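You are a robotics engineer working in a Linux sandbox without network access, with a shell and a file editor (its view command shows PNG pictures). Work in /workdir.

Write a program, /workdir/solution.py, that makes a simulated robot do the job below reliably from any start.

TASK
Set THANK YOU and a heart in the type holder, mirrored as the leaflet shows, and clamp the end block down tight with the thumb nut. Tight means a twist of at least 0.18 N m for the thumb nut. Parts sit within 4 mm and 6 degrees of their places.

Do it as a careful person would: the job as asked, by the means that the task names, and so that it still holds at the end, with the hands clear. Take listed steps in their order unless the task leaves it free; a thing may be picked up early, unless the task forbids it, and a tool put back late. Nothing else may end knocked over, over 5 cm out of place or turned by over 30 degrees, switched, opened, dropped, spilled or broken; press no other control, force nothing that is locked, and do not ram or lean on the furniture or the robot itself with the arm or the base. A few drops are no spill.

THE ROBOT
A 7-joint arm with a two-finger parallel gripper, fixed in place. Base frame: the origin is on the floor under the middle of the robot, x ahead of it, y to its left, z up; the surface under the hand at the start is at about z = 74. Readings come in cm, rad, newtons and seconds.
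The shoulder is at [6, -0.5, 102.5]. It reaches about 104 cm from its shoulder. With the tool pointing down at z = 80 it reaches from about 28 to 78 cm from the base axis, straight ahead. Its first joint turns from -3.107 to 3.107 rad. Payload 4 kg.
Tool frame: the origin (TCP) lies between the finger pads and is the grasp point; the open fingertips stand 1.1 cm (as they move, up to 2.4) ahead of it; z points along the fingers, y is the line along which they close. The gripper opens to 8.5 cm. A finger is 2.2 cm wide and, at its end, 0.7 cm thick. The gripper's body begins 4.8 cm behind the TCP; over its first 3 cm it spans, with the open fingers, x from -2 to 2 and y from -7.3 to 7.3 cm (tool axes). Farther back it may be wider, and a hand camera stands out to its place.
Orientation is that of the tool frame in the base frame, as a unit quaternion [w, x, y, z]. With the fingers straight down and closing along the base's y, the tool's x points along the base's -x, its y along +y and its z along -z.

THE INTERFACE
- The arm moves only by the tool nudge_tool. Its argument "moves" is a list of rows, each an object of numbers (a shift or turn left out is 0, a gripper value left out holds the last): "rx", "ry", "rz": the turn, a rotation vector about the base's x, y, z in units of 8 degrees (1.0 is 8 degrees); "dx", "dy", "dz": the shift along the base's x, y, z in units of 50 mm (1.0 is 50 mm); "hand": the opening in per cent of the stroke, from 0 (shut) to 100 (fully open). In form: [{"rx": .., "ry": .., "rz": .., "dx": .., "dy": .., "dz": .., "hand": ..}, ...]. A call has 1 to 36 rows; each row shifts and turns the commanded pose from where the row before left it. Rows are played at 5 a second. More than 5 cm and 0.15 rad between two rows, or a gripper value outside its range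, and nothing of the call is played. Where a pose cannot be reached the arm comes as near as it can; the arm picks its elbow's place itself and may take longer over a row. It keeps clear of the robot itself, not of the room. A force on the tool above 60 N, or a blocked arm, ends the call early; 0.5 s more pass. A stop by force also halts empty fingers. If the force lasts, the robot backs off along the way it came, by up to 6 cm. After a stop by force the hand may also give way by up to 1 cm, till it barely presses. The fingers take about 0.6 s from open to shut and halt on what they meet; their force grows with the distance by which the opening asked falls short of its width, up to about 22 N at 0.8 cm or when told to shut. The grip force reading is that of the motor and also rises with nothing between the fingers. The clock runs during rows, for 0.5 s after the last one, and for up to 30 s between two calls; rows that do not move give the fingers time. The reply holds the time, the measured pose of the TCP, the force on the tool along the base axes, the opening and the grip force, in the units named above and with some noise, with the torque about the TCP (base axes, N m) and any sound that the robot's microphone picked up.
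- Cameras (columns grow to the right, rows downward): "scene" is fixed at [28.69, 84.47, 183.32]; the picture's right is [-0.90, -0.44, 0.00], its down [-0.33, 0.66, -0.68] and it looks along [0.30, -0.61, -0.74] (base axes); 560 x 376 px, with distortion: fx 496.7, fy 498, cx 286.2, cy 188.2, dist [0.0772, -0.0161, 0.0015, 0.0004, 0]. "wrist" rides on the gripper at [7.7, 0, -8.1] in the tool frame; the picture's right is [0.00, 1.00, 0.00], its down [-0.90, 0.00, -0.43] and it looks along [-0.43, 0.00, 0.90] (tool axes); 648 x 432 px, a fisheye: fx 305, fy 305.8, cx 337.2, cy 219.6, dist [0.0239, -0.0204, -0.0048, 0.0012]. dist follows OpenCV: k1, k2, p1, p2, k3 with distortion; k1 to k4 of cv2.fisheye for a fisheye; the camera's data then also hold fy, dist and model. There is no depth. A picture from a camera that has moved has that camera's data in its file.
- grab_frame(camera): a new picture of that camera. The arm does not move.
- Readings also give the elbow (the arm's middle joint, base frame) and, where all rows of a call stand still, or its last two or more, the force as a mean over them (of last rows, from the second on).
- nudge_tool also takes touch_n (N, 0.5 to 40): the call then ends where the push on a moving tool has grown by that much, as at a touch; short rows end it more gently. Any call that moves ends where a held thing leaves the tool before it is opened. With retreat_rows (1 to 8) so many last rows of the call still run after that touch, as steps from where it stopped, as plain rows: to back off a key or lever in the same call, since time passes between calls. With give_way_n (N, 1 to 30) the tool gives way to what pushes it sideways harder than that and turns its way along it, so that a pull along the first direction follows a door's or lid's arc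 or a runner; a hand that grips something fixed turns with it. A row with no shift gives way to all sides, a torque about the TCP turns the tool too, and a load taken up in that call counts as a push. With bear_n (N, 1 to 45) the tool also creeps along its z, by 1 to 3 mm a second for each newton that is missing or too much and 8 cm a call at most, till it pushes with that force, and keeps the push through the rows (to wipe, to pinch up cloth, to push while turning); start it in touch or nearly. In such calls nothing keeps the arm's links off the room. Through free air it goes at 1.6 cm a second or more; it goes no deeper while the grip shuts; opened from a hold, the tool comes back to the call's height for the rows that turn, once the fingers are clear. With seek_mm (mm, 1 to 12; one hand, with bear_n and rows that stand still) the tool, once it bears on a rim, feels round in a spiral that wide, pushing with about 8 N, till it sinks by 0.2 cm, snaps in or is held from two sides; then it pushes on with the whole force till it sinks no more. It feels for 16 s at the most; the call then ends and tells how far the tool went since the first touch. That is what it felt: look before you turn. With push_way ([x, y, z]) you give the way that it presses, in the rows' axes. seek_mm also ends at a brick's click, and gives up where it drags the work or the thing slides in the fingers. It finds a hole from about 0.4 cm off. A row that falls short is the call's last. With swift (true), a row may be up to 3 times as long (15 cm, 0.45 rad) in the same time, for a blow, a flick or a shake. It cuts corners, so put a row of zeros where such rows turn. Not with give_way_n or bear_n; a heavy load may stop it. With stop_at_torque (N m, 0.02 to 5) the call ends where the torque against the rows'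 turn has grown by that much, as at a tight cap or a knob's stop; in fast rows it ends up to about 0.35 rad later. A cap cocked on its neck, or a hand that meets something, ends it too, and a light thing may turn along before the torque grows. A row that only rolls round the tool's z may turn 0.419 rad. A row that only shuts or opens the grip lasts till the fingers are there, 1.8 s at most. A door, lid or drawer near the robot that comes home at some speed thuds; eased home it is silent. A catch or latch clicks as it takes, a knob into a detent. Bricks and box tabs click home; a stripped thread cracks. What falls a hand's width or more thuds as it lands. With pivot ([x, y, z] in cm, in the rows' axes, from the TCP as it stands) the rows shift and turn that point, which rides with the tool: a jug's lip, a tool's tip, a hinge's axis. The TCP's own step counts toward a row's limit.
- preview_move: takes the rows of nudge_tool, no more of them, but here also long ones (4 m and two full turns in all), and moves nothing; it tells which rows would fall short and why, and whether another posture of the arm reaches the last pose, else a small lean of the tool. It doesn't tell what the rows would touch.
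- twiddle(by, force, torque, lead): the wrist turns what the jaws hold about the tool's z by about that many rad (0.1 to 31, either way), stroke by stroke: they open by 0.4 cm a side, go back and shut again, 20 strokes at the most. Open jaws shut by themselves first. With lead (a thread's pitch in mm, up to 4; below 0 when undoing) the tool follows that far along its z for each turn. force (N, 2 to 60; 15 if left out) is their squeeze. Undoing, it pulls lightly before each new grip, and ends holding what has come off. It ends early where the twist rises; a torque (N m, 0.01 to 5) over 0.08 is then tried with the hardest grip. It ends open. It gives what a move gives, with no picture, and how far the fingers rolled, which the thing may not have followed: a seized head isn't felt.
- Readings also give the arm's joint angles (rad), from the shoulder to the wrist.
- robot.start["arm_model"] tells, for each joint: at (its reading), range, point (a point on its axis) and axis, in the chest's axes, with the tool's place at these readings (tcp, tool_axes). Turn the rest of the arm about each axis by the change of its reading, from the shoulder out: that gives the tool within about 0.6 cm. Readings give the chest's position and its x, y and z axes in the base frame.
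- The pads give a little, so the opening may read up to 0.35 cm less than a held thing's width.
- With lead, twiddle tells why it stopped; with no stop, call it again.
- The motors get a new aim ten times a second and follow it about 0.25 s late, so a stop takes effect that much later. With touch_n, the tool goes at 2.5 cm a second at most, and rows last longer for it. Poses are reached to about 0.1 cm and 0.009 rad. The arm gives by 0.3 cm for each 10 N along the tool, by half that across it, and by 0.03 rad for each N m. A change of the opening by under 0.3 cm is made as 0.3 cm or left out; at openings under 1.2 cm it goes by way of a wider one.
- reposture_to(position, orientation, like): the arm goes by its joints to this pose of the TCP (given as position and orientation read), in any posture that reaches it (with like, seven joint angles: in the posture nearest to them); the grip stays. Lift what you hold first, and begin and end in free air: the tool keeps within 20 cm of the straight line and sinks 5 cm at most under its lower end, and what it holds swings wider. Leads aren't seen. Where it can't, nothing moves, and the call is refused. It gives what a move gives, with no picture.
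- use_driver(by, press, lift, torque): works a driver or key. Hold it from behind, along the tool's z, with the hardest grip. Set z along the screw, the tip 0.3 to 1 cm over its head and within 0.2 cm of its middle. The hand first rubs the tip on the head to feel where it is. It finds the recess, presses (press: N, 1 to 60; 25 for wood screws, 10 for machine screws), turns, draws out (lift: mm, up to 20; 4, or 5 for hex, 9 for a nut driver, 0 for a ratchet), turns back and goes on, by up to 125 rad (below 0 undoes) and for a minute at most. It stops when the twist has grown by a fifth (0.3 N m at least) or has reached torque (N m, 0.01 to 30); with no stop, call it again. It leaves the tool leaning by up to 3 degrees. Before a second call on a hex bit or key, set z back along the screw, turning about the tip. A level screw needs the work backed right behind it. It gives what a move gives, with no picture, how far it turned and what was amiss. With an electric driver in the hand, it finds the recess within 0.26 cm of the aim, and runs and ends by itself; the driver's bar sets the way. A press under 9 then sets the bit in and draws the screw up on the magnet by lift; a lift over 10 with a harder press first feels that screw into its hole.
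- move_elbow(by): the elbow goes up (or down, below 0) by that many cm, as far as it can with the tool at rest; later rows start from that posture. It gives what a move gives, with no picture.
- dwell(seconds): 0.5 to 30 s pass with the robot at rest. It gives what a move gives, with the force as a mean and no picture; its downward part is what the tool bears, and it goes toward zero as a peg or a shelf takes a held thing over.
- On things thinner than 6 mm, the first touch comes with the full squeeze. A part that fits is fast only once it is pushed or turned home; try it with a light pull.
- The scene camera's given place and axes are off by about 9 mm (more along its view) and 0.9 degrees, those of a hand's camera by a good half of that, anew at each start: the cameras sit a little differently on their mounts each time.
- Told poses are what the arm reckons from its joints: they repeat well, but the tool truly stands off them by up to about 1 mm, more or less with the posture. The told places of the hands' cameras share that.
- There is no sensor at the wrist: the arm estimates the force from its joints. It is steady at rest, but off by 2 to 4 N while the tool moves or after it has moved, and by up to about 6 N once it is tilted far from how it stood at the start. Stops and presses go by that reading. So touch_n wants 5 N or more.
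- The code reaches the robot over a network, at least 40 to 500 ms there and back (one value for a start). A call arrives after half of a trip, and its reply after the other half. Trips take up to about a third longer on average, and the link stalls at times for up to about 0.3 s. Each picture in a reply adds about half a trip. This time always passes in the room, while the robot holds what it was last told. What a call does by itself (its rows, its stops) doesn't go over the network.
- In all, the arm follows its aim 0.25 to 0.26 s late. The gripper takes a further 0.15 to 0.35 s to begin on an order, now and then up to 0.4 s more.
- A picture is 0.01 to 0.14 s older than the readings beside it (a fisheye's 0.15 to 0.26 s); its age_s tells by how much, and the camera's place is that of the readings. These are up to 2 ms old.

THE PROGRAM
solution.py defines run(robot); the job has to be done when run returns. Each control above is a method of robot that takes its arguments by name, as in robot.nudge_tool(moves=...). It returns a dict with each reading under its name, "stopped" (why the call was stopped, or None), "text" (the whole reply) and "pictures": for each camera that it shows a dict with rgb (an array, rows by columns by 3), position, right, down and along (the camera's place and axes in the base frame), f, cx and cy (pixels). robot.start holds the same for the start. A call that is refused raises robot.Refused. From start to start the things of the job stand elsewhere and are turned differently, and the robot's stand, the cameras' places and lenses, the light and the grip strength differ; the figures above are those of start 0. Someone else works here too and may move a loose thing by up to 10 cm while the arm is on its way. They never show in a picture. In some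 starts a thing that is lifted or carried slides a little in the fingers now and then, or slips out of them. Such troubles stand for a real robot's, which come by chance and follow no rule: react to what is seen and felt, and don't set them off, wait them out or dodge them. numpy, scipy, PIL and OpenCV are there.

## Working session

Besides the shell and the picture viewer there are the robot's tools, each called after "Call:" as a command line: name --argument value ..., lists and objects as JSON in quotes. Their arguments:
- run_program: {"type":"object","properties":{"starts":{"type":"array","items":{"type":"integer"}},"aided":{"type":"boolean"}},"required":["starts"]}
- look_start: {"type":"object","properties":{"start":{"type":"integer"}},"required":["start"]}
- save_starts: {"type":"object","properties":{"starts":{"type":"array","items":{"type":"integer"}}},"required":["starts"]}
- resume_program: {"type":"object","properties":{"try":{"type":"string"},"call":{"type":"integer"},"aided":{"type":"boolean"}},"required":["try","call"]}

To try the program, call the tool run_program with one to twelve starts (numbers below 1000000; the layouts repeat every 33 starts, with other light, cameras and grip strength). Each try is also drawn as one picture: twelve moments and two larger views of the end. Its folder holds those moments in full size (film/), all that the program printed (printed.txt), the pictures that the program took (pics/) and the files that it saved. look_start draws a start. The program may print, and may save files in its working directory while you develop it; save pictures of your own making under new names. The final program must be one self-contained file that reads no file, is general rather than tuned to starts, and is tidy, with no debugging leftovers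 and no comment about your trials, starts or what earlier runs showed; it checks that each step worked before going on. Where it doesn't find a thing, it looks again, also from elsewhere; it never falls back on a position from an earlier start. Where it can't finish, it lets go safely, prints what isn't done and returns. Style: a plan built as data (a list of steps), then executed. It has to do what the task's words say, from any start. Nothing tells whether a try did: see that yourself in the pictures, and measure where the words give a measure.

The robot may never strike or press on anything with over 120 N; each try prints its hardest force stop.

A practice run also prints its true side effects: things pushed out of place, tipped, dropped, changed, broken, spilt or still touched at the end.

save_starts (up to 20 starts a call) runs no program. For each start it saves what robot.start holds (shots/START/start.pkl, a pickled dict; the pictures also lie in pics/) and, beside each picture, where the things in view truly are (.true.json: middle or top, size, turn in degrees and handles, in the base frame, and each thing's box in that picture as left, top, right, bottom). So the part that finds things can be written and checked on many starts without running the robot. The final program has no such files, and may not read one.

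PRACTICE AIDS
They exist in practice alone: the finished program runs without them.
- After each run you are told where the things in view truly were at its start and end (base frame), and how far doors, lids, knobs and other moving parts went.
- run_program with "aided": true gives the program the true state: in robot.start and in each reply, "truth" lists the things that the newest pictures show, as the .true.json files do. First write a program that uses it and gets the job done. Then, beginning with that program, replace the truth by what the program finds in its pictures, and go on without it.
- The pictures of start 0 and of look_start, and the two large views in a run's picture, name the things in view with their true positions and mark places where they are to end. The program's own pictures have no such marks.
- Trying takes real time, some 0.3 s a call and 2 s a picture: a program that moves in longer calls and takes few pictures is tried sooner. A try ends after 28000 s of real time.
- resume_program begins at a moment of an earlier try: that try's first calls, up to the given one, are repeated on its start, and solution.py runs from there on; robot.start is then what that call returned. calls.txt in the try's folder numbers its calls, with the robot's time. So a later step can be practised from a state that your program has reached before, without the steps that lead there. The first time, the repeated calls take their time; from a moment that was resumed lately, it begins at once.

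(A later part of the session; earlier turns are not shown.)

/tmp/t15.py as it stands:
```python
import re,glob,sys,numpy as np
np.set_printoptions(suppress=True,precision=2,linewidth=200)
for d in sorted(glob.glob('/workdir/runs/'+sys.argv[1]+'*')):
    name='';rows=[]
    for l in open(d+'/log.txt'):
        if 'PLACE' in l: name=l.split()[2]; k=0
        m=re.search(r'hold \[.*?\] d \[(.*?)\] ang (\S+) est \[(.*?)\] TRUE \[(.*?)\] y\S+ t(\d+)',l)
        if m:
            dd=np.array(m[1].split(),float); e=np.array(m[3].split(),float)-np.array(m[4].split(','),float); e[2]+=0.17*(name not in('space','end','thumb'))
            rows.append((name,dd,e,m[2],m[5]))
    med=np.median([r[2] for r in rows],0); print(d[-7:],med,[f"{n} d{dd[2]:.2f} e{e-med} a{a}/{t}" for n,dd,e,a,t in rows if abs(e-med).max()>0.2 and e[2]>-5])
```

Call:
run_program --starts '[42,50,67,68,41,46,51,55,58,63,44,47]' --aided true

```text
start 42: the program ran to its end; ended at 711 s after 377 calls; force stops 0; side effects: none; picture: runs/014_start42/film.png
truly, at the start (base frame, cm): letter t block middle [71.4, -17.2, 75.7], turned -87.0 degrees; letter h block middle [62.2, -13.0, 75.7], turned -87.0 degrees; letter a block middle [66.3, -3.6, 75.7], turned -87.0 degrees; letter n block middle [61.8, -3.8, 75.7], turned -87.0 degrees; letter k block middle [71.0, -8.0, 75.7], turned -87.0 degrees; blank space block middle [66.9, -17.4, 75.4], turned -87.0 degrees; letter y block middle [62.0, -8.4, 75.7], turned -87.0 degrees; letter o block middle [70.8, -3.4, 75.7], turned -87.0 degrees; letter u block middle [66.7, -12.8, 75.7], turned -87.0 degrees; heart type block middle [71.7, -21.8, 75.7], turned -87.0 degrees; end block middle [83.0, 37.5, 74.8], turned 21.0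 degrees; thumb nut middle [78.5, -1.3, 74.8], turned -70.0 degrees; letter l block middle [67.2, -22.0, 75.7], turned -87.0 degrees; type case middle [66.7, -12.8, 74.4], turned -87.0 degrees; letter v block middle [66.5, -8.2, 75.7], turned -87.0 degrees; letter e block middle [71.2, -12.6, 75.7], turned -87.0 degrees
truly, at the end (base frame, cm): letter t block middle [73.0, 7.8, 76.4], turned -89.0 degrees; letter h block middle [73.0, 9.4, 76.4], turned -90.0 degrees; letter a block middle [73.0, 11.3, 76.4], turned -90.0 degrees; letter n block middle [73.0, 13.2, 76.4], turned -90.0 degrees; letter k block middle [73.0, 15.0, 76.4], turned -90.0 degrees; blank space block middle [73.0, 16.4, 76.1], turned -90.0 degrees; letter y block middle [73.0, 17.7, 76.4], turned -90.0 degrees; letter o block middle [73.0, 19.6, 76.4], turned -90.0 degrees; letter u block middle [73.0, 21.6, 76.4], turned -90.0 degrees; heart type block middle [73.0, 23.6, 76.4], turned -90.0 degrees; end block middle [73.0, 26.5, 76.0], turned 89.0 degrees; thumb nut middle [73.0, 26.4, 77.6], turned -87.0 degrees; type holder middle [73.0, 17.2, 76.0], turned -90.0 degrees; leaflet middle [95.5, 10.1, 87.3], turned -89.0 degrees; letter v block middle [66.5, -8.2, 75.7], turned -87.0 degrees; letter e block middle [71.3, -12.6, 75.7], turned -87.0 degrees
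The line is set and the thumb nut is tight.

start 50: the program ran to its end; ended at 1045 s after 558 calls; force stops 0; side effects: none; picture: runs/014_start50/film.png
truly, at the start (base frame, cm): letter t block middle [75.3, -19.6, 75.7], turned -112.0 degrees; letter h block middle [68.6, -12.0, 75.7], turned -112.0 degrees; letter a block middle [76.2, -5.1, 75.7], turned -112.0 degrees; letter n block middle [72.0, -3.5, 75.7], turned -112.0 degrees; letter k block middle [78.7, -11.1, 75.7], turned -112.0 degrees; blank space block middle [71.1, -17.9, 75.4], turned -112.0 degrees; letter y block middle [70.3, -7.7, 75.7], turned -112.0 degrees; letter o block middle [80.4, -6.8, 75.7], turned -112.0 degrees; letter u block middle [72.8, -13.7, 75.7], turned -112.0 degrees; heart type block middle [73.5, -23.9, 75.7], turned -112.0 degrees; end block middle [79.4, 37.3, 74.8], turned -54.0 degrees; thumb nut middle [84.2, 43.2, 74.8], turned 134.0 degrees; type holder middle [73.0, 17.2, 76.0], turned -90.0 degrees
truly, at the end (base frame, cm): letter t block middle [73.0, 7.7, 76.4], turned -90.0 degrees; letter h block middle [73.0, 9.3, 76.4], turned -90.0 degrees; letter a block middle [73.0, 11.2, 76.4], turned -90.0 degrees; letter n block middle [73.0, 13.1, 76.4], turned -90.0 degrees; letter k block middle [73.0, 14.9, 76.4], turned -90.0 degrees; blank space block middle [73.0, 16.3, 76.1], turned -90.0 degrees; letter y block middle [73.0, 17.7, 76.4], turned -90.0 degrees; letter o block middle [73.0, 19.5, 76.4], turned -90.0 degrees; letter u block middle [73.0, 21.5, 76.4], turned -90.0 degrees; heart type block middle [72.9, 23.4, 76.4], turned -90.0 degrees; end block middle [73.0, 26.4, 76.0], turned -90.0 degrees;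 thumb nut middle [72.9, 26.4, 77.6], turned 132.0 degrees; type holder middle [73.0, 17.2, 76.0], turned -90.0 degrees; leaflet middle [100.8, 11.9, 87.3], turned -81.0 degrees; letter v block middle [74.5, -9.4, 75.7], turned -112.0 degrees; type case middle [72.8, -13.7, 74.4], turned -112.0 degrees
The line is set and the thumb nut is tight.

start 67: the program ran to its end; ended at 821 s after 459 calls; force stops 0; side effects: none; picture: runs/014_start67/film.png
truly, at the start (base frame, cm): letter t block middle [71.8, -12.3, 75.7], turned -119.0 degrees; letter h block middle [66.1, -4.0, 75.7], turned -119.0 degrees; letter a block middle [74.4, 2.0, 75.7], turned -119.0 degrees; letter n block middle [70.5, 4.1, 75.7], turned -119.0 degrees; letter k block middle [76.2, -4.2, 75.7], turned -119.0 degrees; blank space block middle [67.8, -10.2, 75.4], turned -119.0 degrees; letter y block middle [68.3, 0.1, 75.7], turned -119.0 degrees; letter o block middle [78.4, -0.2, 75.7], turned -119.0 degrees; letter u block middle [70.0, -6.1, 75.7], turned -119.0 degrees; heart type block middle [69.6, -16.3, 75.7], turned -119.0 degrees; end block middle [77.5, 45.3, 74.8], turned -73.0 degrees; thumb nut middle [65.5, 38.1, 74.8], turned -123.0 degrees; letter l block middle [65.6, -14.2, 75.7], turned -119.0 degrees
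truly, at the end (base frame, cm): letter t block middle [73.0, 17.7, 76.4], turned -90.0 degrees; letter h block middle [73.0, 19.4, 76.4], turned -90.0 degrees; letter a block middle [73.0, 21.2, 76.4], turned -90.0 degrees; letter n block middle [73.0, 23.1, 76.4], turned -90.0 degrees; letter k block middle [73.0, 25.0, 76.4], turned -90.0 degrees; blank space block middle [73.0, 26.4, 76.1], turned -90.0 degrees; letter y block middle [72.9, 27.7, 76.4], turned -90.0 degrees; letter o block middle [72.9, 29.6, 76.4], turned -90.0 degrees; letter u block middle [72.9, 31.5, 76.4], turned -90.0 degrees; heart type block middle [72.9, 33.5, 76.4], turned -90.0 degrees; end block middle [72.9, 36.4, 76.0], turned 90.0 degrees; thumb nut middle [72.9, 36.4, 77.6], turned -153.0 degrees; type holder middle [72.9, 27.2, 76.0], turned -90.0 degrees; leaflet middle [101.1, 24.8, 87.3], turned -98.0 degrees; letter v block middle [72.2, -2.1, 75.7], turned -119.0 degrees; type case middle [70.0, -6.1, 74.4], turned -119.0 degrees
The line is set and the thumb nut is tight.

start 68: the program ran to its end; ended at 506 s after 334 calls; force stops 0; side effects: none; picture: runs/014_start68/film.png
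truly, at the start (base frame, cm): letter t block middle [73.6, -18.1, 75.7], turned -103.0 degrees; letter h block middle [65.8, -11.6, 75.7], turned -103.0 degrees; letter a block middle [72.3, -3.6, 75.7], turned -103.0 degrees; letter n block middle [67.9, -2.6, 75.7], turned -103.0 degrees; letter k block middle [75.6, -9.2, 75.7], turned -103.0 degrees; blank space block middle [69.2, -17.1, 75.4], turned -103.0 degrees; letter y block middle [66.9, -7.1, 75.7], turned -103.0 degrees; letter o block middle [76.7, -4.7, 75.7], turned -103.0 degrees; letter u block middle [70.2, -12.6, 75.7], turned -103.0 degrees; heart type block middle [72.5, -22.6, 75.7], turned -103.0 degrees; end block middle [82.5, 12.7, 74.8], turned 165.0 degrees; thumb nut middle [83.9, 39.6, 74.8], turned 47.0 degrees; type holder middle [73.0, 17.2, 76.0], turned -90.0 degrees
truly, at the end (base frame, cm): letter t block middle [73.0, 7.7, 76.4], turned -90.0 degrees; letter h block middle [73.0, 9.4, 76.4], turned -90.0 degrees; letter a block middle [73.0, 11.3, 76.4], turned -90.0 degrees; letter n block middle [73.0, 13.2, 76.4], turned -90.0 degrees; letter k block middle [73.0, 15.0, 76.4], turned -90.0 degrees; blank space block middle [57.0, 10.0, 74.6], turned 101.0 degrees; letter y block middle [66.9, -7.1, 75.7], turned -103.0 degrees; letter o block middle [76.7, -4.7, 75.7], turned -103.0 degrees; letter u block middle [70.2, -12.6, 75.7], turned -103.0 degrees; heart type block middle [72.5, -22.6, 75.7], turned -103.0 degrees; end block middle [82.5, 12.7, 74.8], turned 165.0 degrees; thumb nut middle [83.9, 39.6, 74.8], turned 47.0 degrees; type holder middle [73.0, 17.2, 76.0], turned -90.0 degrees; letter v block middle [71.3, -8.1, 75.7], turned -103.0 degrees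; type case middle [70.2, -12.6, 74.4], turned -103.0 degrees; letter e block middle [74.6, -13.6, 75.7], turned -103.0 degrees
Stopped: the space wouldn't go to its place.
Not done: set the space block; set the Y block; set the O block; set the U block; set the heart block; check the line of type; put the end block over the stud; put the thumb nut on the stud; tighten the thumb nut; check the finished holder

start 41: the program ran to its end; ended at 784 s after 441 calls; force stops 0; side effects: none; picture: runs/014_start41/film.png
truly, at the start (base frame, cm): letter t block middle [64.2, -7.2, 75.7], turned -106.0 degrees; letter h block middle [56.8, -0.3, 75.7], turned -106.0 degrees; letter a block middle [63.7, 7.3, 75.7], turned -106.0 degrees; letter n block middle [59.3, 8.5, 75.7], turned -106.0 degrees; letter k block middle [66.7, 1.6, 75.7], turned -106.0 degrees; blank space block middle [59.9, -6.0, 75.4], turned -106.0 degrees; letter y block middle [58.1, 4.1, 75.7], turned -106.0 degrees; letter o block middle [68.0, 6.1, 75.7], turned -106.0 degrees; letter u block middle [61.2, -1.6, 75.7], turned -106.0 degrees; heart type block middle [63.0, -11.6, 75.7], turned -106.0 degrees; end block middle [55.8, 38.9, 74.8], turned 98.0 degrees; thumb nut middle [67.7, 54.4, 74.8], turned -170.0 degrees; letter l block middle [58.6, -10.4, 75.7], turned -106.0 degrees; type case middle [61.2, -1.6, 74.4], turned -106.0 degrees; letter e block middle [65.5, -2.8, 75.7], turned -106.0 degrees; letter v block middle [62.4, 2.9, 75.7], turned -106.0 degrees
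truly, at the end (base frame, cm): letter t block middle [68.0, 17.7, 76.4], turned -90.0 degrees; letter h block middle [68.0, 19.3, 76.4], turned -90.0 degrees; letter a block middle [68.0, 21.2, 76.4], turned -90.0 degrees; letter n block middle [68.0, 23.1, 76.4], turned -90.0 degrees; letter k block middle [68.0, 24.9, 76.4], turned -90.0 degrees; blank space block middle [68.0, 26.3, 76.2], turned -90.0 degrees; letter y block middle [68.0, 27.7, 76.4], turned -90.0 degrees; letter o block middle [68.0, 29.5, 76.4], turned -90.0 degrees; letter u block middle [68.0, 31.4, 76.4], turned -90.0 degrees; heart type block middle [68.0, 33.6, 76.4], turned -90.0 degrees; end block middle [68.0, 36.3, 76.0], turned 90.0 degrees; thumb nut middle [67.9, 36.4, 77.6], turned 165.0 degrees; type holder middle [68.0, 27.2, 76.0], turned -90.0 degrees; leaflet middle [90.1, 16.1, 87.3], turned -106.0 degrees; letter v block middle [62.4, 2.9, 75.7], turned -106.0 degrees; type case middle [61.2, -1.6, 74.4], turned -106.0 degrees
The line is set and the thumb nut is tight.

start 46: the program ran to its end; ended at 941 s after 500 calls; force stops 0; side effects: none; picture: runs/014_start46/film.png
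truly, at the start (base frame, cm): letter t block middle [71.5, -16.9, 75.7], turned -111.0 degrees; letter h block middle [64.8, -9.3, 75.7], turned -111.0 degrees; letter a block middle [72.4, -2.4, 75.7], turned -111.0 degrees; letter n block middle [68.2, -0.7, 75.7], turned -111.0 degrees; letter k block middle [74.9, -8.3, 75.7], turned -111.0 degrees; blank space block middle [67.3, -15.2, 75.4], turned -111.0 degrees; letter y block middle [66.5, -5.0, 75.7], turned -111.0 degrees; letter o block middle [76.6, -4.0, 75.7], turned -111.0 degrees; letter u block middle [69.0, -10.9, 75.7], turned -111.0 degrees; heart type block middle [69.8, -21.1, 75.7], turned -111.0 degrees; end block middle [61.2, 42.8, 74.8], turned 11.0 degrees; thumb nut middle [71.6, 42.1, 74.8], turned -155.0 degrees; type holder middle [73.0, 22.2, 76.0], turned -90.0 degrees
truly, at the end (base frame, cm): letter t block middle [73.0, 12.7, 76.4], turned -90.0 degrees; letter h block middle [73.0, 14.3, 76.4], turned -90.0 degrees; letter a block middle [73.0, 16.2, 76.4], turned -90.0 degrees; letter n block middle [73.0, 18.1, 76.4], turned -90.0 degrees; letter k block middle [73.0, 19.9, 76.4], turned -90.0 degrees; blank space block middle [73.0, 21.3, 76.1], turned -90.0 degrees; letter y block middle [72.9, 22.7, 76.4], turned -90.0 degrees; letter o block middle [73.0, 24.5, 76.4], turned -90.0 degrees; letter u block middle [73.0, 26.4, 76.4], turned -90.0 degrees; heart type block middle [73.0, 28.4, 76.4], turned -90.0 degrees; end block middle [73.0, 31.4, 76.0], turned 90.0 degrees; thumb nut middle [73.0, 31.4, 77.6], turned -166.0 degrees; type holder middle [73.0, 22.2, 76.0], turned -90.0 degrees; leaflet middle [101.5, 14.9, 87.3], turned -90.0 degrees; letter v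 block middle [70.7, -6.7, 75.7], turned -112.0 degrees; type case middle [69.0, -10.9, 74.4], turned -111.0 degrees
The line is set and the thumb nut is tight.

start 51: the program ran to its end; ended at 1361 s after 981 calls; force stops 0; side effects: none; picture: runs/014_start51/film.png
truly, at the start (base frame, cm): letter t block middle [67.8, -21.9, 75.7], turned -122.0 degrees; letter h block middle [62.6, -13.2, 75.7], turned -122.0 degrees; letter a block middle [71.2, -7.7, 75.7], turned -122.0 degrees; letter n block middle [67.4, -5.4, 75.7], turned -122.0 degrees; letter k block middle [72.6, -14.0, 75.7], turned -122.0 degrees; blank space block middle [64.0, -19.5, 75.4], turned -122.0 degrees; letter y block middle [65.0, -9.3, 75.7], turned -122.0 degrees; letter o block middle [75.0, -10.1, 75.7], turned -122.0 degrees; letter u block middle [66.4, -15.6, 75.7], turned -122.0 degrees; heart type block middle [65.4, -25.8, 75.7], turned -122.0 degrees; end block middle [78.6, 34.4, 74.8], turned -21.0 degrees; thumb nut middle [63.7, 15.8, 74.8], turned 56.0 degrees; letter l block middle [61.6, -23.4, 75.7], turned -122.0 degrees
truly, at the end (base frame, cm): letter t block middle [73.0, 7.7, 76.4], turned -89.0 degrees; letter h block middle [73.0, 9.4, 76.4], turned -89.0 degrees; letter a block middle [73.0, 11.2, 76.4], turned -89.0 degrees; letter n block middle [73.0, 13.1, 76.4], turned -89.0 degrees; letter k block middle [72.9, 14.9, 76.4], turned -89.0 degrees; blank space block middle [72.9, 16.3, 76.1], turned -89.0 degrees; letter y block middle [72.9, 17.7, 76.4], turned -89.0 degrees; letter o block middle [72.8, 19.5, 76.4], turned -89.0 degrees; letter u block middle [72.8, 21.4, 76.4], turned -89.0 degrees; heart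 type block middle [72.9, 23.3, 76.4], turned -89.0 degrees; end block middle [72.8, 26.5, 76.0], turned 90.0 degrees; thumb nut middle [72.8, 26.4, 77.6], turned 32.0 degrees; type holder middle [72.9, 17.2, 76.0], turned -89.0 degrees; leaflet middle [100.5, 17.1, 87.3], turned -87.0 degrees; letter v block middle [68.8, -11.7, 75.7], turned -122.0 degrees; type case middle [66.4, -15.6, 74.4], turned -122.0 degrees
The line is set and the thumb nut is tight.

start 55: the program ran to its end; ended at 996 s after 505 calls; force stops 0; side effects: none; picture: runs/014_start55/film.png
truly, at the start (base frame, cm): letter t block middle [69.1, -7.7, 75.7], turned -69.0 degrees; letter h block middle [59.0, -6.6, 75.7], turned -69.0 degrees; letter a block middle [60.0, 3.6, 75.7], turned -69.0 degrees; letter n block middle [55.8, 2.0, 75.7], turned -69.0 degrees; letter k block middle [65.8, 0.9, 75.7], turned -69.0 degrees; blank space block middle [64.9, -9.3, 75.4], turned -69.0 degrees; letter y block middle [57.4, -2.3, 75.7], turned -69.0 degrees; letter o block middle [64.2, 5.2, 75.7], turned -69.0 degrees; letter u block middle [63.2, -5.0, 75.7], turned -69.0 degrees; heart type block middle [70.7, -12.0, 75.7], turned -69.0 degrees; end block middle [62.2, 36.8, 74.8], turned -94.0 degrees; thumb nut middle [64.7, 28.5, 74.8], turned -107.0 degrees; type holder middle [73.0, 27.2, 76.0], turned -90.0 degrees
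truly, at the end (base frame, cm): letter t block middle [73.0, 17.7, 76.4], turned -90.0 degrees; letter h block middle [73.0, 19.3, 76.4], turned -90.0 degrees; letter a block middle [73.0, 21.2, 76.4], turned -90.0 degrees; letter n block middle [73.0, 23.1, 76.4], turned -90.0 degrees; letter k block middle [73.0, 24.9, 76.4], turned -90.0 degrees; blank space block middle [73.0, 26.3, 76.1], turned -90.0 degrees; letter y block middle [73.0, 27.6, 76.4], turned -90.0 degrees; letter o block middle [73.0, 29.4, 76.4], turned -90.0 degrees; letter u block middle [73.0, 31.4, 76.4], turned -90.0 degrees; heart type block middle [73.0, 33.4, 76.4], turned -90.0 degrees; end block middle [73.0, 36.4, 76.0], turned -90.0 degrees; thumb nut middle [73.1, 36.3, 77.6], turned 78.0 degrees; type holder middle [73.0, 27.2, 76.0], turned -90.0 degrees; leaflet middle [94.2, 41.5, 87.3], turned -84.0 degrees; letter v block middle [61.6, -0.7, 75.7], turned -69.0 degrees; letter e block middle [67.4, -3.4, 75.7], turned -69.0 degrees
Stopped: the thumb nut wasn't found.
Not done: put the thumb nut on the stud; tighten the thumb nut; check the finished holder

start 58: the program ran to its end; ended at 856 s after 439 calls; force stops 0; side effects: none; picture: runs/014_start58/film.png
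truly, at the start (base frame, cm): letter t block middle [66.8, -0.3, 75.7], turned -80.0 degrees; letter h block middle [57.1, 2.6, 75.7], turned -80.0 degrees; letter a block middle [59.8, 12.4, 75.7], turned -80.0 degrees; letter n block middle [55.4, 11.6, 75.7], turned -80.0 degrees; letter k block middle [65.1, 8.7, 75.7], turned -80.0 degrees; blank space block middle [62.4, -1.1, 75.4], turned -80.0 degrees; letter y block middle [56.3, 7.1, 75.7], turned -80.0 degrees; letter o block middle [64.3, 13.2, 75.7], turned -80.0 degrees; letter u block middle [61.5, 3.4, 75.7], turned -80.0 degrees; heart type block middle [67.6, -4.8, 75.7], turned -80.0 degrees; end block middle [79.6, 50.4, 74.8], turned 120.0 degrees; thumb nut middle [64.4, 50.4, 74.8], turned 7.0 degrees; letter l block middle [63.2, -5.7, 75.7], turned -80.0 degrees; type case middle [61.5, 3.4, 74.4], turned -80.0 degrees
truly, at the end (base frame, cm): letter t block middle [68.0, 22.7, 76.4], turned -90.0 degrees; letter h block middle [68.0, 24.3, 76.4], turned -90.0 degrees; letter a block middle [68.0, 26.2, 76.4], turned -90.0 degrees; letter n block middle [68.0, 28.1, 76.4], turned -90.0 degrees; letter k block middle [68.0, 29.9, 76.4], turned -90.0 degrees; blank space block middle [68.0, 31.3, 76.2], turned -90.0 degrees; letter y block middle [67.9, 32.7, 76.4], turned -90.0 degrees; letter o block middle [67.9, 34.5, 76.4], turned -90.0 degrees; letter u block middle [68.0, 36.5, 76.4], turned -90.0 degrees; heart type block middle [67.9, 38.5, 76.4], turned -90.0 degrees; end block middle [68.0, 41.4, 76.0], turned 90.0 degrees; thumb nut middle [67.9, 41.4, 77.6], turned -3.0 degrees; type holder middle [68.0, 32.2, 76.0], turned -90.0 degrees; leaflet middle [96.5, 30.5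, 87.3], turned -95.0 degrees; letter v block middle [60.7, 7.9, 75.7], turned -80.0 degrees; letter e block middle [65.9, 4.2, 75.7], turned -80.0 degrees
The line is set and the thumb nut is tight.

start 63: the program ran to its end; ended at 897 s after 490 calls; force stops 0; side effects: none; picture: runs/014_start63/film.png
truly, at the start (base frame, cm): letter t block middle [71.0, -12.0, 75.7], turned -65.0 degrees; letter h block middle [60.9, -11.7, 75.7], turned -65.0 degrees; letter a block middle [61.1, -1.4, 75.7], turned -65.0 degrees; letter n block middle [57.0, -3.3, 75.7], turned -65.0 degrees; letter k block middle [67.1, -3.7, 75.7], turned -65.0 degrees; blank space block middle [67.0, -13.9, 75.4], turned -65.0 degrees; letter y block middle [59.0, -7.5, 75.7], turned -65.0 degrees; letter o block middle [65.2, 0.5, 75.7], turned -65.0 degrees; letter u block middle [65.0, -9.7, 75.7], turned -65.0 degrees; heart type block middle [73.0, -16.2, 75.7], turned -65.0 degrees; end block middle [65.9, 31.6, 74.8], turned -175.0 degrees; thumb nut middle [80.8, 27.8, 74.8], turned 80.0 degrees; letter v block middle [63.1, -5.6, 75.7], turned -65.0 degrees; letter l block middle [68.9, -18.1, 75.7], turned -65.0 degrees; type case middle [65.0, -9.7, 74.4], turned -65.0 degrees; letter e block middle [69.1, -7.8, 75.7], turned -65.0 degrees
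truly, at the end (base frame, cm): letter t block middle [73.0, 12.7, 76.4], turned -90.0 degrees; letter h block middle [73.0, 14.5, 76.4], turned -90.0 degrees; letter a block middle [72.9, 16.3, 76.4], turned -90.0 degrees; letter n block middle [72.9, 18.2, 76.4], turned -90.0 degrees; letter k block middle [73.0, 20.0, 76.4], turned -90.0 degrees; blank space block middle [73.0, 21.4, 76.1], turned -90.0 degrees; letter y block middle [73.0, 22.7, 76.4], turned -90.0 degrees; letter o block middle [72.9, 24.6, 76.4], turned -90.0 degrees; letter u block middle [72.9, 26.5, 76.4], turned -90.0 degrees; heart type block middle [72.9, 28.5, 76.4], turned -90.0 degrees; end block middle [72.9, 31.4, 76.0], turned -90.0 degrees; thumb nut middle [72.9, 31.4, 77.6], turned 71.0 degrees; type holder middle [72.9, 22.2, 76.0], turned -90.0 degrees; leaflet middle [102.7, 21.6, 87.3], turned -90.0 degrees; letter v block middle [63.1, -5.6, 75.7], turned -65.0 degrees; letter e block middle [69.1, -7.8, 75.7], turned -65.0 degrees
The line is set and the thumb nut is tight.

start 44: the program ran to its end; ended at 653 s after 342 calls; force stops 0; side effects: none; picture: runs/014_start44/film.png
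truly, at the start (base frame, cm): letter t block middle [71.2, -15.9, 75.7], turned -122.0 degrees; letter h block middle [66.0, -7.2, 75.7], turned -122.0 degrees; letter a block middle [74.8, -1.9, 75.7], turned -122.0 degrees; letter n block middle [71.0, 0.5, 75.7], turned -122.0 degrees; letter k block middle [76.1, -8.2, 75.7], turned -122.0 degrees; blank space block middle [67.4, -13.5, 75.4], turned -122.0 degrees; letter y block middle [68.5, -3.3, 75.7], turned -122.0 degrees; letter o block middle [78.6, -4.3, 75.7], turned -122.0 degrees; letter u block middle [69.8, -9.6, 75.7], turned -122.0 degrees; heart type block middle [68.7, -19.8, 75.7], turned -122.0 degrees; end block middle [76.6, 44.1, 74.8], turned -158.0 degrees; thumb nut middle [80.8, 36.0, 74.8], turned -17.0 degrees; letter v block middle [72.3, -5.7, 75.7], turned -122.0 degrees; letter l block middle [64.9, -17.4, 75.7], turned -122.0 degrees; type case middle [69.8, -9.6, 74.4], turned -122.0 degrees; letter e block middle [73.6, -12.0, 75.7], turned -122.0 degrees
truly, at the end (base frame, cm): letter t block middle [67.9, 12.7, 76.4], turned -90.0 degrees; letter h block middle [68.0, 14.4, 76.4], turned -89.0 degrees; letter a block middle [68.0, 16.2, 76.4], turned -89.0 degrees; letter n block middle [67.9, 18.1, 76.4], turned -90.0 degrees; letter k block middle [67.9, 19.9, 76.4], turned -89.0 degrees; blank space block middle [67.9, 21.3, 76.1], turned -89.0 degrees; letter y block middle [68.0, 22.7, 76.4], turned -89.0 degrees; letter o block middle [68.0, 24.5, 76.4], turned -89.0 degrees; letter u block middle [68.0, 26.5, 76.4], turned -90.0 degrees; heart type block middle [67.9, 28.5, 76.4], turned -90.0 degrees; end block middle [67.9, 31.4, 76.0], turned -89.0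 degrees; thumb nut middle [67.9, 31.4, 77.6], turned -30.0 degrees; type holder middle [68.0, 22.2, 76.0], turned -90.0 degrees; leaflet middle [97.5, 19.0, 87.3], turned -93.0 degrees; letter v block middle [72.3, -5.7, 75.7], turned -122.0 degrees; type case middle [69.8, -9.6, 74.4], turned -122.0 degrees
The line is set and the thumb nut is tight.

start 47: the program ran to its end; ended at 742 s after 378 calls; force stops 0; side effects: none; picture: runs/014_start47/film.png
truly, at the start (base frame, cm): letter t block middle [74.1, -20.5, 75.7], turned -84.0 degrees; letter h block middle [64.6, -16.9, 75.7], turned -84.0 degrees; letter a block middle [68.1, -7.3, 75.7], turned -84.0 degrees; letter n block middle [63.6, -7.8, 75.7], turned -84.0 degrees; letter k block middle [73.1, -11.3, 75.7], turned -84.0 degrees; blank space block middle [69.6, -21.0, 75.4], turned -84.0 degrees; letter y block middle [64.1, -12.3, 75.7], turned -84.0 degrees; letter o block middle [72.6, -6.8, 75.7], turned -84.0 degrees; letter u block middle [69.1, -16.4, 75.7], turned -84.0 degrees; heart type block middle [74.6, -25.1, 75.7], turned -84.0 degrees; end block middle [57.6, 42.0, 74.8], turned 23.0 degrees; thumb nut middle [76.0, 20.9, 74.8], turned -55.0 degrees
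truly, at the end (base frame, cm): letter t block middle [68.0, 7.7, 76.4], turned -90.0 degrees; letter h block middle [68.0, 9.4, 76.4], turned -90.0 degrees; letter a block middle [68.0, 11.2, 76.4], turned -89.0 degrees; letter n block middle [68.0, 13.1, 76.4], turned -89.0 degrees; letter k block middle [68.0, 14.9, 76.4], turned -89.0 degrees; blank space block middle [67.9, 16.3, 76.1], turned -89.0 degrees; letter y block middle [68.0, 17.7, 76.4], turned -89.0 degrees; letter o block middle [68.0, 19.6, 76.4], turned -90.0 degrees; letter u block middle [68.0, 21.5, 76.4], turned -90.0 degrees; heart type block middle [67.9, 23.5, 76.4], turned -90.0 degrees; end block middle [68.0, 26.4, 76.0], turned 90.0 degrees; thumb nut middle [68.0, 26.4, 77.6], turned -75.0 degrees; type holder middle [68.0, 17.2, 76.0], turned -90.0 degrees; leaflet middle [92.4, 21.6, 87.3], turned -99.0 degrees; letter v block middle [68.6, -11.8, 75.7], turned -84.0 degrees; letter e block middle [73.6, -15.9, 75.7], turned -84.0 degrees
The line is set and the thumb nut is tight.
```

```bash
cd /workdir; sed -n '/PLACE space/,$p' runs/014_start68/log.txt | grep -v preview | sed -E 's/ +/ /g' | cut -c1-165 | head -48
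```

```text
[277] PLACE space call 152 shot 48 cpu 67
[277] choose [ 69.35 -16.42 75.4 -103.56 0. 0. ] -> [ 73.02 16.99 76.1 -90.06 0. 0. ] True w 2.4 hold [-0.8 0. 0. ]
[281] track space True sup 0.92 lk 0.99 [ 69.16 -17.16 75.4 ] y76.9 up[0. 0. 1.] TRUE [69.2, -17.1, 75.4] y-103.0 t0
[285] hold [-0.78 0.04 0.06] d [0.02 0.04 0.06] ang 0.2 est [ 69.38 -17.29 75.37] TRUE [69.4, -17.1, 75.5] y-103.0 t0
[285] call 159 STOP row 13: the held thing left the tool; the comma [70.62, -5.91, 81.75] [0.3, 0.1, 0.5] []
[289] RAISE Missed a part left the fingers in put
[289] LET_GO [ 70.62 -5.91 79.35 -99.41 -0.07 -0.09] 0.0
[290] SEARCH space [70.53 -6.69 79.29] call 160 shot 50
[303] track Y True sup 0.87 lk 0.78 [66.87 -7.2 75.45] y-103.4 up[0. 0. 1.] TRUE [66.9, -7.1, 75.7] y-103.0 t0
[303] track O True sup 0.91 lk 0.78 [76.67 -4.79 75.45] y-104.2 up[0. 0. 1.] TRUE [76.7, -4.7, 75.7] y-103.0 t0
[303] track U True sup 0.87 lk 0.53 [ 70.2 -12.7 75.45] y-103.2 up[0. 0. 1.] TRUE [70.2, -12.6, 75.7] y-103.0 t0
[303] track E True sup 0.89 lk 0.68 [ 74.57 -13.73 75.45] y-102.5 up[0. 0. 1.] TRUE [74.6, -13.6, 75.7] y-103.0 t0
[303] track V True sup 0.85 lk 0.73 [71.26 -8.21 75.45] y-103.3 up[0. 0. 1.] TRUE [71.3, -8.1, 75.7] y-103.0 t0
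[303] cand space [ 65.8 -10.1 74.9] 1.87 [ 65.85 -10.26 75. ] y121.3 up[-1. 0. 0.]
[303] cand space [66.7 -8.9 77.4] 1.88 [ 65.85 -10.27 75. ] y121.2 up[1. 0. 0.]
[303] spot space True [ 65.85 -10.27 75. ] y121.2 up[1. 0. 0.] TRUE [65.9, -10.2, 75.1] y-8.0 t90
[318] track Y True sup 0.82 lk 0.60 [66.86 -7.21 75.45] y-103.1 up[0. 0. 1.] TRUE [66.9, -7.1, 75.7] y-103.0 t0
[318] track U True sup 0.90 lk 0.76 [ 70.18 -12.71 75.45] y-103.0 up[0. 0. 1.] TRUE [70.2, -12.6, 75.7] y-103.0 t0
[318] track E True sup 0.84 lk 0.72 [ 74.55 -13.74 75.45] y-102.5 up[0. 0. 1.] TRUE [74.6, -13.6, 75.7] y-103.0 t0
[318] track V True sup 0.85 lk 0.69 [71.25 -8.23 75.45] y-103.5 up[0. 0. 1.] TRUE [71.3, -8.1, 75.7] y-103.0 t0
[318] cand space [ 65.7 -10.4 74.9] 1.90 [ 65.85 -10.27 75. ] y-58.4 up[-1. 0. 0.]
[318] cand space [66.3 -9.5 77.4] 1.90 [ 65.85 -10.27 75. ] y-58.4 up[-1. 0. 0.]
[318] spot space True [ 65.85 -10.27 75. ] y-58.4 up[-1. 0. 0.] TRUE [65.9, -10.2, 75.1] y-8.0 t90
[318] choose [ 66.06 -10.61 75. -58.42 0. 0. ] -> [ 57.09 9.4 74.5 -78.6 0. 0. ] False w 2.4 hold [ 0.4 -0. 0. ]
[326] track space True sup 0.91 lk 0.94 [ 65.95 -10.33 75. ] y-58.8 up[-1. 0. 0.] TRUE [65.9, -10.2, 75.1] y-8.0 t90
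[330] hold [ 0.5 -0.04 0.03] d [ 0.1 -0.04 0.03] ang 0.2 est [ 66. -10.25 74.99] TRUE [66.0, -10.1, 75.1] y-75.0 t90
[335] hold [ 0.45 -0.04 0.17] d [-0.05 0. 0.14] ang 0.3 est [57.04 9.66 77.99] TRUE [57.1, 9.8, 78.1] y106.0 t87
[344] release err [ 0.06 0.08 -0.01] goal [57.01 9.79 74.5 ] [0.7, -0.1, 4.5] TRUE [57.1, 10.1, 74.6] y105.0 t87
[347] track space True sup 0.91 lk 1.00 [57.1 9.93 74.5 ] y179.2 up[-1. -0. 0.] TRUE [57.1, 10.0, 74.6] y101.0 t90
[347] choose [ 57.1 9.93 74.3 -78.83 0. 0. ] -> [ 57.01 9.79 74.3 -78.6 0. 0. ] False w 2.4 hold [ 0. 0. -0.2]
[349] track space True sup 0.78 lk 0.99 [57.09 9.94 74.5 ] y179.8 up[-1. -0. 0.] TRUE [57.1, 10.0, 74.6] y101.0 t90
[353] hold [-0.05 -0. -0.13] d [-0.05 -0. 0.07] ang 0.1 est [57.13 9.82 74.35] TRUE [57.1, 10.0, 74.6] y12.0 t90
[354] hold [-0.1 -0. -0.12] d [-0.05 -0. 0.01] ang 0.5 est [57.04 9.63 75.49] TRUE [57.0, 9.9, 75.7] y9.0 t90
[359] release err [ 0.04 -0.03 -0.14] goal [57.01 9.79 74.5 ] [0.9, 1.5, 2.1] TRUE [57.0, 10.0, 74.6] y-72.0 t91
[362] track space True sup 0.94 lk 1.00 [57. 9.88 74.5 ] y-168.4 up[-1. 0. 0.] TRUE [57.0, 10.0, 74.6] y101.0 t90
[362] choose [ 57. 9.88 74.3 -78.38 0. 0. ] -> [ 57.01 9.79 74.3 -78.6 0. 0. ] False w 2.4 hold [ 0. 0. -0.2]
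[364] track space True sup 0.89 lk 1.00 [57.03 9.91 74.5 ] y-169.3 up[-1. 0. 0.] TRUE [57.0, 10.0, 74.6] y101.0 t90
[369] hold [-0.06 -0.01 -0.12] d [-0.06 -0.01 0.08] ang 0.1 est [57.06 9.77 74.4 ] TRUE [57.1, 10.0, 74.6] y95.0 t90
[371] hold [-0.08 -0.01 -0.06] d [-0.03 -0. 0.07] ang 1.3 est [57.01 9.7 75.36] TRUE [57.0, 10.0, 75.6] y72.0 t90
[375] release err [ 0.05 0.01 -0.14] goal [57.01 9.79 74.5 ] [-0.3, 2.3, 2.4] TRUE [57.0, 10.0, 74.6] y100.0 t88
[378] track space True sup 0.91 lk 1.00 [57.07 9.91 74.5 ] y-168.5 up[-1. 0. 0.] TRUE [57.0, 10.0, 74.6] y101.0 t90
[378] choose [ 57.07 9.91 74.3 -78.49 0. 0. ] -> [ 57.01 9.79 74.3 -78.6 0. 0. ] False w 2.4 hold [ 0. 0. -0.2]
[381] track space True sup 0.81 lk 1.00 [57.02 9.94 74.5 ] y-170.0 up[-1. 0. 0.] TRUE [57.0, 10.0, 74.6] y101.0 t90
[385] hold [-0.06 0.01 -0.17] d [-0.06 0.01 0.03] ang 0.0 est [57.02 9.8 74.34] TRUE [57.0, 10.0, 74.6] y43.0 t90
[387] hold [-0.07 0.01 -0.12] d [-0. 0. 0.05] ang 0.2 est [56.96 9.71 75.41] TRUE [56.9, 10.0, 75.7] y65.0 t90
[391] release err [-0.02 -0.06 -0.2 ] goal [57.01 9.79 74.5 ] [1.3, 0.9, 1.8] TRUE [57.0, 10.0, 74.6] y70.0 t90
[394] track space True sup 0.90 lk 1.00 [56.99 9.95 74.5 ] y-168.6 up[-1. 0. 0.] TRUE [57.0, 10.1, 74.6] y101.0 t90
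[394] choose [ 56.99 9.95 74.3 -78.57 0. 0. ] -> [ 57.01 9.79 74.3 -78.6 0. 0. ] False w 2.4 hold [ 0. 0. -0.2]
```

```bash
cd /workdir && sed -n '/PLACE thumb/,$p' runs/014_start55/log.txt | grep -v preview | sed -E 's/ +/ /g' | cut -c1-165 | head -40
```

```text
[614] PLACE thumb nut call 358 shot 103 cpu 91
[614] choose [ 64.69 28.5 74.57 -28.47 0.4 7.5 ] -> [ 72.91 36.41 78.03 -120.03 -0. 10.48] True w 2.62 hold [ 0. 0. -0.2]
[620] track thumb nut True sup 0.70 lk 0.81 [64.66 28.51 74.76] y-58.5 up[ 0.05 -0.03 -1. ] TRUE [64.7, 28.5, 74.8] y-107.0 t0
[624] hold [-0.07 -0. -0.2 ] d [-0.07 -0. -0. ] ang 0.1 est [64.67 28.54 74.82] TRUE [64.7, 28.5, 74.8] y-107.0 t0
[629] hold [-0.12 -0.05 -0.12] d [-0.05 -0.05 0.08] ang 3.9 est [72.84 36.42 79.6 ] TRUE [72.9, 36.4, 79.6] y162.0 t4
[629] holder [72.89 27.21 74.03] 0.87
[629] RAISE Missed the thumb nut has slid too far in the fingers in put
[629] LET_GO [ 72.95 36.47 79.43 -120.03 -0. 10.35] 2.64
[634] call 368 STOP row 11: the force on the tool changed by as muc [53.67, 19.78, 80.6] [2.8, 0.4, 1.8] []
[637] release err [-0.1 0.14 3.39] goal [53.88 19.92 74.95] [2.8, 0.4, 1.8] TRUE [53.9, 20.0, 78.4] y162.0 t4
[643] SEARCH thumb nut [53.88 19.92 74.95] call 372 shot 106
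[657] cand thumb nut [57.3 23.4 75. ] 1.15 [57.85 23.83 74.24] y165.6 up[-0.04 -0.02 -1. ]
[657] cand thumb nut [57. 6. 75.] -0.07 [54.66 4.82 75.73] y107.5 up[0. 0. 1.]
[657] cand thumb nut [63.9 9. 75. ] -0.21 [64.53 8.39 76.19] y22.7 up[1. 0. 0.]
[657] cand thumb nut [67.8 19.2 77.5] 0.47 [68.62 20.67 78.7 ] y-49.1 up[-0.52 0.54 -0.66]
[657] spot thumb nut True [57.85 23.83 74.24] y165.6 up[-0.04 -0.02 -1. ] TRUE [53.9, 20.0, 78.4] y162.0 t4
[678] cand thumb nut [58.5 24. 75. ] 1.15 [57.83 23.85 74.83] y-67.2 up[ 0. 0. -1.]
[678] cand thumb nut [71.4 18. 75. ] 0.44 [71.48 19.7 78.84] y-93.1 up[ 0. -1. 0.]
[678] cand thumb nut [70.2 28.5 75. ] 0.48 [71.61 29.93 78.84] y177.9 up[1. 0. 0.]
[678] cand thumb nut [69.3 20.4 77.5] 0.43 [70.68 21.66 79.04] y106.8 up[ 0.45 -0.81 -0.36]
[678] spot thumb nut True [57.83 23.85 74.83] y-67.2 up[ 0. 0. -1.] TRUE [53.9, 20.0, 78.4] y162.0 t4
[678] choose [ 57.9 24.4 74.67 -97.23 0. 15. ] -> [ 73.04 36.9 78.07 -105.03 -0. 15. ] True w 2.62 hold [-0.5 0. -0.3]
[695] track thumb nut True sup 0.56 lk 0.52 [57.84 23.84 74.83] y-67.3 up[ 0. 0. -1.] TRUE [53.9, 20.0, 78.4] y162.0 t4
[699] hold [-0.44 -0.02 -0.26] d [ 0.06 -0.02 0.04] ang 0.0 est [57.66 23.89 74.84] TRUE [57.7, 23.9, 74.8] y85.0 t180
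[704] hold [-0.61 -0.06 0.33] d [-0.17 -0.03 0.6 ] ang 0.5 est [72.76 36.36 79.05] TRUE [72.8, 36.4, 79.6] y78.0 t180
[704] holder [72.93 27.23 74.03] 0.76
[708] release err [0.07 0.05 0.05] goal [72.93 36.38 78.23] [1.7, 1.2, -1.1] TRUE [73.1, 36.4, 78.9] y77.0 t180
[711] track thumb nut False sup 0.58 lk -0.19 [73.04 36.48 78.23] y-75.1 up[-0. 0. -1.] TRUE [73.1, 36.3, 77.6] y78.0 t180
[711] SEARCH thumb nut [72.93 36.38 78.23] call 404 shot 118
[728] track Y True sup 0.75 lk 0.25 [72.96 27.59 76.23] y-90.0 up[0. 0. 1.] TRUE [73.0, 27.6, 76.4] y-90.0 t0
[728] track O True sup 0.77 lk 0.32 [72.97 29.41 76.23] y-91.2 up[0. 0. 1.] TRUE [73.0, 29.4, 76.4] y-90.0 t0
[728] track U True sup 0.83 lk 0.22 [72.92 31.35 76.23] y-90.0 up[0. 0. 1.] TRUE [73.0, 31.4, 76.4] y-90.0 t0
[728] track heart True sup 0.81 lk 0.37 [72.92 33.43 76.23] y-90.4 up[0. 0. 1.] TRUE [73.0, 33.4, 76.4] y-90.0 t0
[728] track end block True sup 0.85 lk -0.05 [72.87 36.36 76.03] y-90.4 up[ 0. 0. -1.] TRUE [73.0, 36.4, 76.0] y-90.0 t0
[728] cand thumb nut [86.5 43.2 75. ] 0.17 [85.79 43.7 75.87] y58.3 up[-0.58 -0.62 -0.52]
[728] cand thumb nut [74.8 35.4 75. ] 0.43 [73.05 36.02 77.52] y118.5 up[-0.33 -0.12 -0.94]
[728] cand thumb nut [85. 42. 77.5] 0.53 [85.28 41.95 77.45] y34.0 up[-0.84 -0.3 -0.44]
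[728] spot thumb nut False [72.93 36.38 78.23] y-75.0 up[-0. 0. -1.] TRUE [73.1, 36.3, 77.6] y78.0 t180
[752] SEARCH thumb nut [92.5 25.1 75.03] call 423 shot 127
[769] cand thumb nut [88.4 23.5 75. ] 0.79 [88.13 23.64 76.15] y-83.8 up[-0.12 0.95 -0.3 ]
```

```bash
cd /workdir && for r in 51 50 46 63 67 42 41 58 44 47; do echo == $r; grep -E "PLACE|RAISE|strain|track .* False|STOP.*(left|rose|exce|block)" runs/014_start$r/log.txt | awk '/PLACE/{p=$3" c"$(NF-4); next} {print p": "$0}' | sed -E 's/TRUE/T/; s/up\[[^]]*\]//; s/ +/ /g' | grep -v "held thing" | cut -c1-150 | head -14; done
```

```text
== 51
end c236: [539] RAISE Missed the end block doesn't go in in put
thumb c350: [901] strain [ 0.29 0.38 0.32 0.21 0.34 0.35 0.23 0.1 -0.05 0.24 0.29 0.23] turned 2231 T [72.9, 26.4, 77.6] y46.0 t0
thumb c350: [927] strain [ 0.14 0.32 0.27 0.07 0.16 0.04 -0.01] turned 2261 T [72.8, 26.4, 77.6] y46.0 t0
thumb c350: [960] strain [ 0.25 0.09 0.07 0.08 -0.03] turned 2374 T [72.8, 26.4, 77.6] y45.0 t0
thumb c350: [987] strain [ 0.33 0.2 0.17 0.16 0.19 0.14 0.17 -0.01 -0.06] turned 2426 T [72.8, 26.4, 77.6] y44.0 t0
thumb c350: [1012] strain [ 0.34 0.22 0.21 0.2 0.02 0.11 -0. ] turned 2475 T [72.8, 26.4, 77.6] y43.0 t0
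thumb c350: [1039] strain [ 0.22 0.25 0.2 0.2 0.07 0.16 0.04 -0.03] turned 2528 T [72.8, 26.4, 77.6] y42.0 t0
thumb c350: [1068] strain [0.22 0.12 0.11 0.08 0.24 0.31 0.18 0.12 0.18 0.1 0.12 0.31] turned 2567 T [72.8, 26.4, 77.6] y41.0 t0
thumb c350: [1097] strain [ 0.19 0.26 0.2 0.26 0.25 0.19 0.1 0.12 0.06 0.2 -0.07 0.18] turned 2614 T [72.8, 26.4, 77.6] y40.0 t0
thumb c350: [1125] strain [0.28 0.14 0.31 0.34 0.31 0.21 0.32 0.15 0.05 0.1 0.01] turned 2655 T [72.8, 26.4, 77.6] y39.0 t0
thumb c350: [1156] strain [0.32 0.33 0.19 0.06 0.29 0.3 0.1 0.19 0.13 0.16 0.13 0.01] turned 2735 T [72.8, 26.4, 77.6] y38.0 t0
thumb c350: [1186] strain [ 0.31 0.26 0.26 0.31 0.22 0.17 -0.01 0.11 0.2 0.14 0.16 0.03] turned 2774 T [72.8, 26.4, 77.6] y37.0 t0
thumb c350: [1216] strain [0.08 0.29 0.32 0.09 0.28 0.13 0.03 0.04 0.06] turned 2891 T [72.8, 26.4, 77.6] y35.0 t0
thumb c350: [1247] strain [-0.09 0.16 0.18 0.25 0.28 0.19 0.22 0.34 0.28 0.22 0.16 0.04] turned 2961 T [72.8, 26.4, 77.6] y34.0 t0
== 50
thumb c306: [600] track thumb nut False sup 0.59 lk -0.17 [72.92 26.45 78.13] y60.2 T [73.0, 26.3, 78.2] y157.0 t0
thumb c306: [1033] strain [0.15 0.05 0.11 0.15 0.28 0.24 0.54 0.39] turned 2181 T [72.9, 26.4, 77.6] y132.0 t0
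== 46
thumb c258: [794] strain [-0.08 -0.03 0.08 0.13] turned 1559 T [73.0, 31.4, 77.8] y103.0 t0
thumb c258: [902] strain [ 0.01 -0.05 0.1 0.16] turned 2180 T [73.0, 31.4, 77.6] y-149.0 t0
thumb c258: [928] strain [0.37 0.57 0.46 0.33] turned 2199 T [73.0, 31.4, 77.6] y-166.0 t0
== 63
H c53: [148] RAISE Missed a part left the fingers in put
O c169: [358] RAISE Missed a part left the fingers in put
thumb c265: [860] strain [0.2 0.28 0.35 0.29 0.29 0.19 0.17 0.09 0.17 0.14 0.08 0.3 ] turned 2202 T [72.9, 31.4, 77.6] y80.0 t0
thumb c265: [885] strain [0.32 0.32 0.46 0.36] turned 2226 T [72.9, 31.4, 77.6] y71.0 t0
== 67
thumb c238: [782] strain [0.04 0.15 0.13 0.01] turned 2170 T [72.9, 36.4, 77.6] y-143.0 t0
thumb c238: [809] strain [ 0.19 -0.05 0.21 0.39 0.22 0.28 0.39 0.51] turned 2197 T [72.9, 36.4, 77.6] y-153.0 t0
== 42
thumb c229: [700] strain [0.36 0.29 0.12 0.35 0.44 0.34 0.4 ] turned 2188 T [73.0, 26.4, 77.6] y-87.0 t0
== 41
H c54: [139] RAISE Missed a part left the fingers in put
Y c154: [302] RAISE Missed a part left the fingers in put
thumb c263: [569] strain [0.14 0.15 0.13 0.18 0.12 0.14 0.12 0.02 0.01] turned 457 T [68.0, 36.4, 78.1] y87.0 t0
thumb c263: [772] strain [0.36 0.4 0.37 0.28] turned 2182 T [67.9, 36.4, 77.6] y165.0 t0
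== 58
thumb c247: [841] strain [0.25 0.29 0.26 0.25 0.36 0.32 0.44] turned 2180 T [67.9, 41.4, 77.6] y-3.0 t0
== 44
thumb c228: [642] strain [0.25 0.24 0.15 0.15 0.27 0.51 0.39 0.23] turned 2190 T [67.9, 31.4, 77.6] y-30.0 t0
== 47
thumb c273: [730] strain [0.3 0.37 0.44 0.47] turned 2200 T [68.0, 26.4, 77.6] y-75.0 t0
```

```bash
cd /workdir && python /tmp/t15.py 014 | sed -E 's/ +/ /g' | cut -c1-520; for r in 51 50 46 63 67 42 41 58 44 47 55; do echo -n "$r: "; awk '/PLACE/{p=$3} /choose/{c[p]++} /  holder/{n[p]++} END{for(k in n) if(n[k]>1||c[k]>1) printf "%s %d/%d  ",k,c[k],n[k]; print ""}' runs/014_start$r/log.txt; done
```

```text
start41 [-0.07 -0.08 -0.2 ] ['space d0.05 e[0. 0.15 0.26] a0.1/0']
start42 [ 0.01 -0.08 -0.1 ] ['heart d-0.06 e[-0.05 -0.23 -0.23] a0.0/0', 'end d-0.06 e[-0.02 0.01 -0.31] a0.0/0']
start44 [ 0.03 -0.11 -0.15] []
start46 [-0.04 -0.08 -0.18] ['T d-0.04 e[0.04 0. 0.26] a0.2/0', 'N d0.00 e[ 0.09 0.26 -0.01] a0.0/0', 'N d0.00 e[-0.05 0.22 -0.02] a0.0/0', 'Y d0.00 e[-0.04 -0.04 -0.36] a0.0/0', 'O d-0.02 e[-0.02 -0.01 0.22] a0.1/0']
start47 [-0.07 -0.12 -0.14] ['T d0.02 e[-0.01 0.17 0.2 ] a0.0/0', 'A d-0.04 e[-0.03 0.1 0.22] a1.1/0']
start50 [ 0.01 -0.07 -0.13] ['N d0.00 e[-0.07 -0.14 0.28] a0.0/0', 'N d0.52 e[ 0.02 -0.12 -0.24] a0.7/0', 'K d0.00 e[-0.03 -0.13 0.27] a0.0/0', 'K d0.56 e[ 0.02 -0.14 -0.26] a0.2/0', 'space d0.00 e[-0.08 -0.14 0.42] a0.0/0', 'space d0.72 e[-0.01 -0.16 -0.27] a0.5/0', 'space d-0.03 e[ 0.04 -0.18 -0.31] a1.2/1', 'space d-0.02 e[ 0.06 -0.16 -0.26] a0.2/2', 'space d0.00 e[ 0.04 -0.43 0.33] a0.0/0', 'space d-0.18 e[ 0.03 -0.43 0.54] a2.1/0', 'space d0.00 e[ 0.03 -0.38 0.53] a0.0/2', 'space d0.00 e[ 0.04 -0.4 0.52] a0.0/
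start51 [-0.03 0.05 -0.26] ['T d-0.02 e[-0.02 -0.04 0.25] a0.5/0', 'A d-0.07 e[-0.02 -0.04 0.32] a3.1/0', 'O d0.00 e[ 0.03 0.1 -0.24] a0.0/0', 'U d0.00 e[ 0.03 0.12 -0.29] a0.0/0', 'U d0.00 e[-0.09 0.13 -0.3 ] a0.0/0', 'U d0.00 e[-0.08 0.36 0.11] a0.0/0', 'U d0.00 e[-0.07 0.35 0.17] a0.0/0', 'end d0.03 e[ 0.01 -0.21 -0.07] a0.1/0']
start55 [-0.04 -0.06 -0.08] ['T d-0.12 e[-0.03 0.15 0.22] a1.0/0', 'H d0.06 e[-0.03 0.23 -0.04] a1.8/0', 'A d0.00 e[-0.1 0.32 -0.02] a0.0/0', 'A d0.00 e[ 0.06 0.35 -0.03] a0.0/0', 'N d0.00 e[ 0.18 -0.52 0.03] a0.0/0', 'N d0.60 e[ 0.01 -0.57 -0.53] a2.8/0', 'N d0.00 e[ 0.06 -0.6 0.12] a0.0/1', 'N d0.65 e[-0. -0.62 -0.5 ] a2.9/1', 'N d0.00 e[ 0.06 -0.67 0.13] a0.0/0', 'N d0.00 e[ 0.02 -0.68 0.16] a0.0/0', 'N d0.00 e[ 0.02 -0.79 -0.1 ] a0.0/0', 'N d0.63 e[ 0.04 -0.72 -0.69] a3.9/1', 'thumb d0.60 e[ 0. 0.02 -0.47] a0.5
start58 [ 0. 0.03 -0.06] ['end d0.03 e[-0.01 0.02 -0.27] a0.0/0']
start63 [-0.01 -0.15 -0.17] ['space d-0.01 e[ 0.16 -0.14 -0.27] a0.1/0', 'space d-0.08 e[ 0.03 -0.06 -0.21] a1.9/3', 'end d0.01 e[-0.13 0.16 -0.21] a0.0/0', 'end d-0.02 e[-0.02 -0.01 -0.21] a1.0/0']
start67 [ 0.01 -0.08 -0.08] ['Y d-0.02 e[-0.02 -0.07 -0.2 ] a0.2/0', 'heart d-0.07 e[-0.07 -0.05 -0.28] a0.2/0', 'end d-0.10 e[-0.06 0.02 -0.28] a0.0/0']
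start68 [ 0. -0.22 -0.17] []
51: end 2/17  thumb 1/2  U 2/2  
50: end 2/4  thumb 1/2  space 2/6  Y 1/4  
46: 
63: end 1/2  O 2/1  H 2/1  
67: end 2/1  
42: 
41: H 2/1  Y 2/1  
58: end 2/1  space 1/2  
44: thumb 1/2  H 1/2  
47: end 1/8  space 2/2  
55: N 5/5  thumb 2/2  U 1/3  Y 2/2  
```

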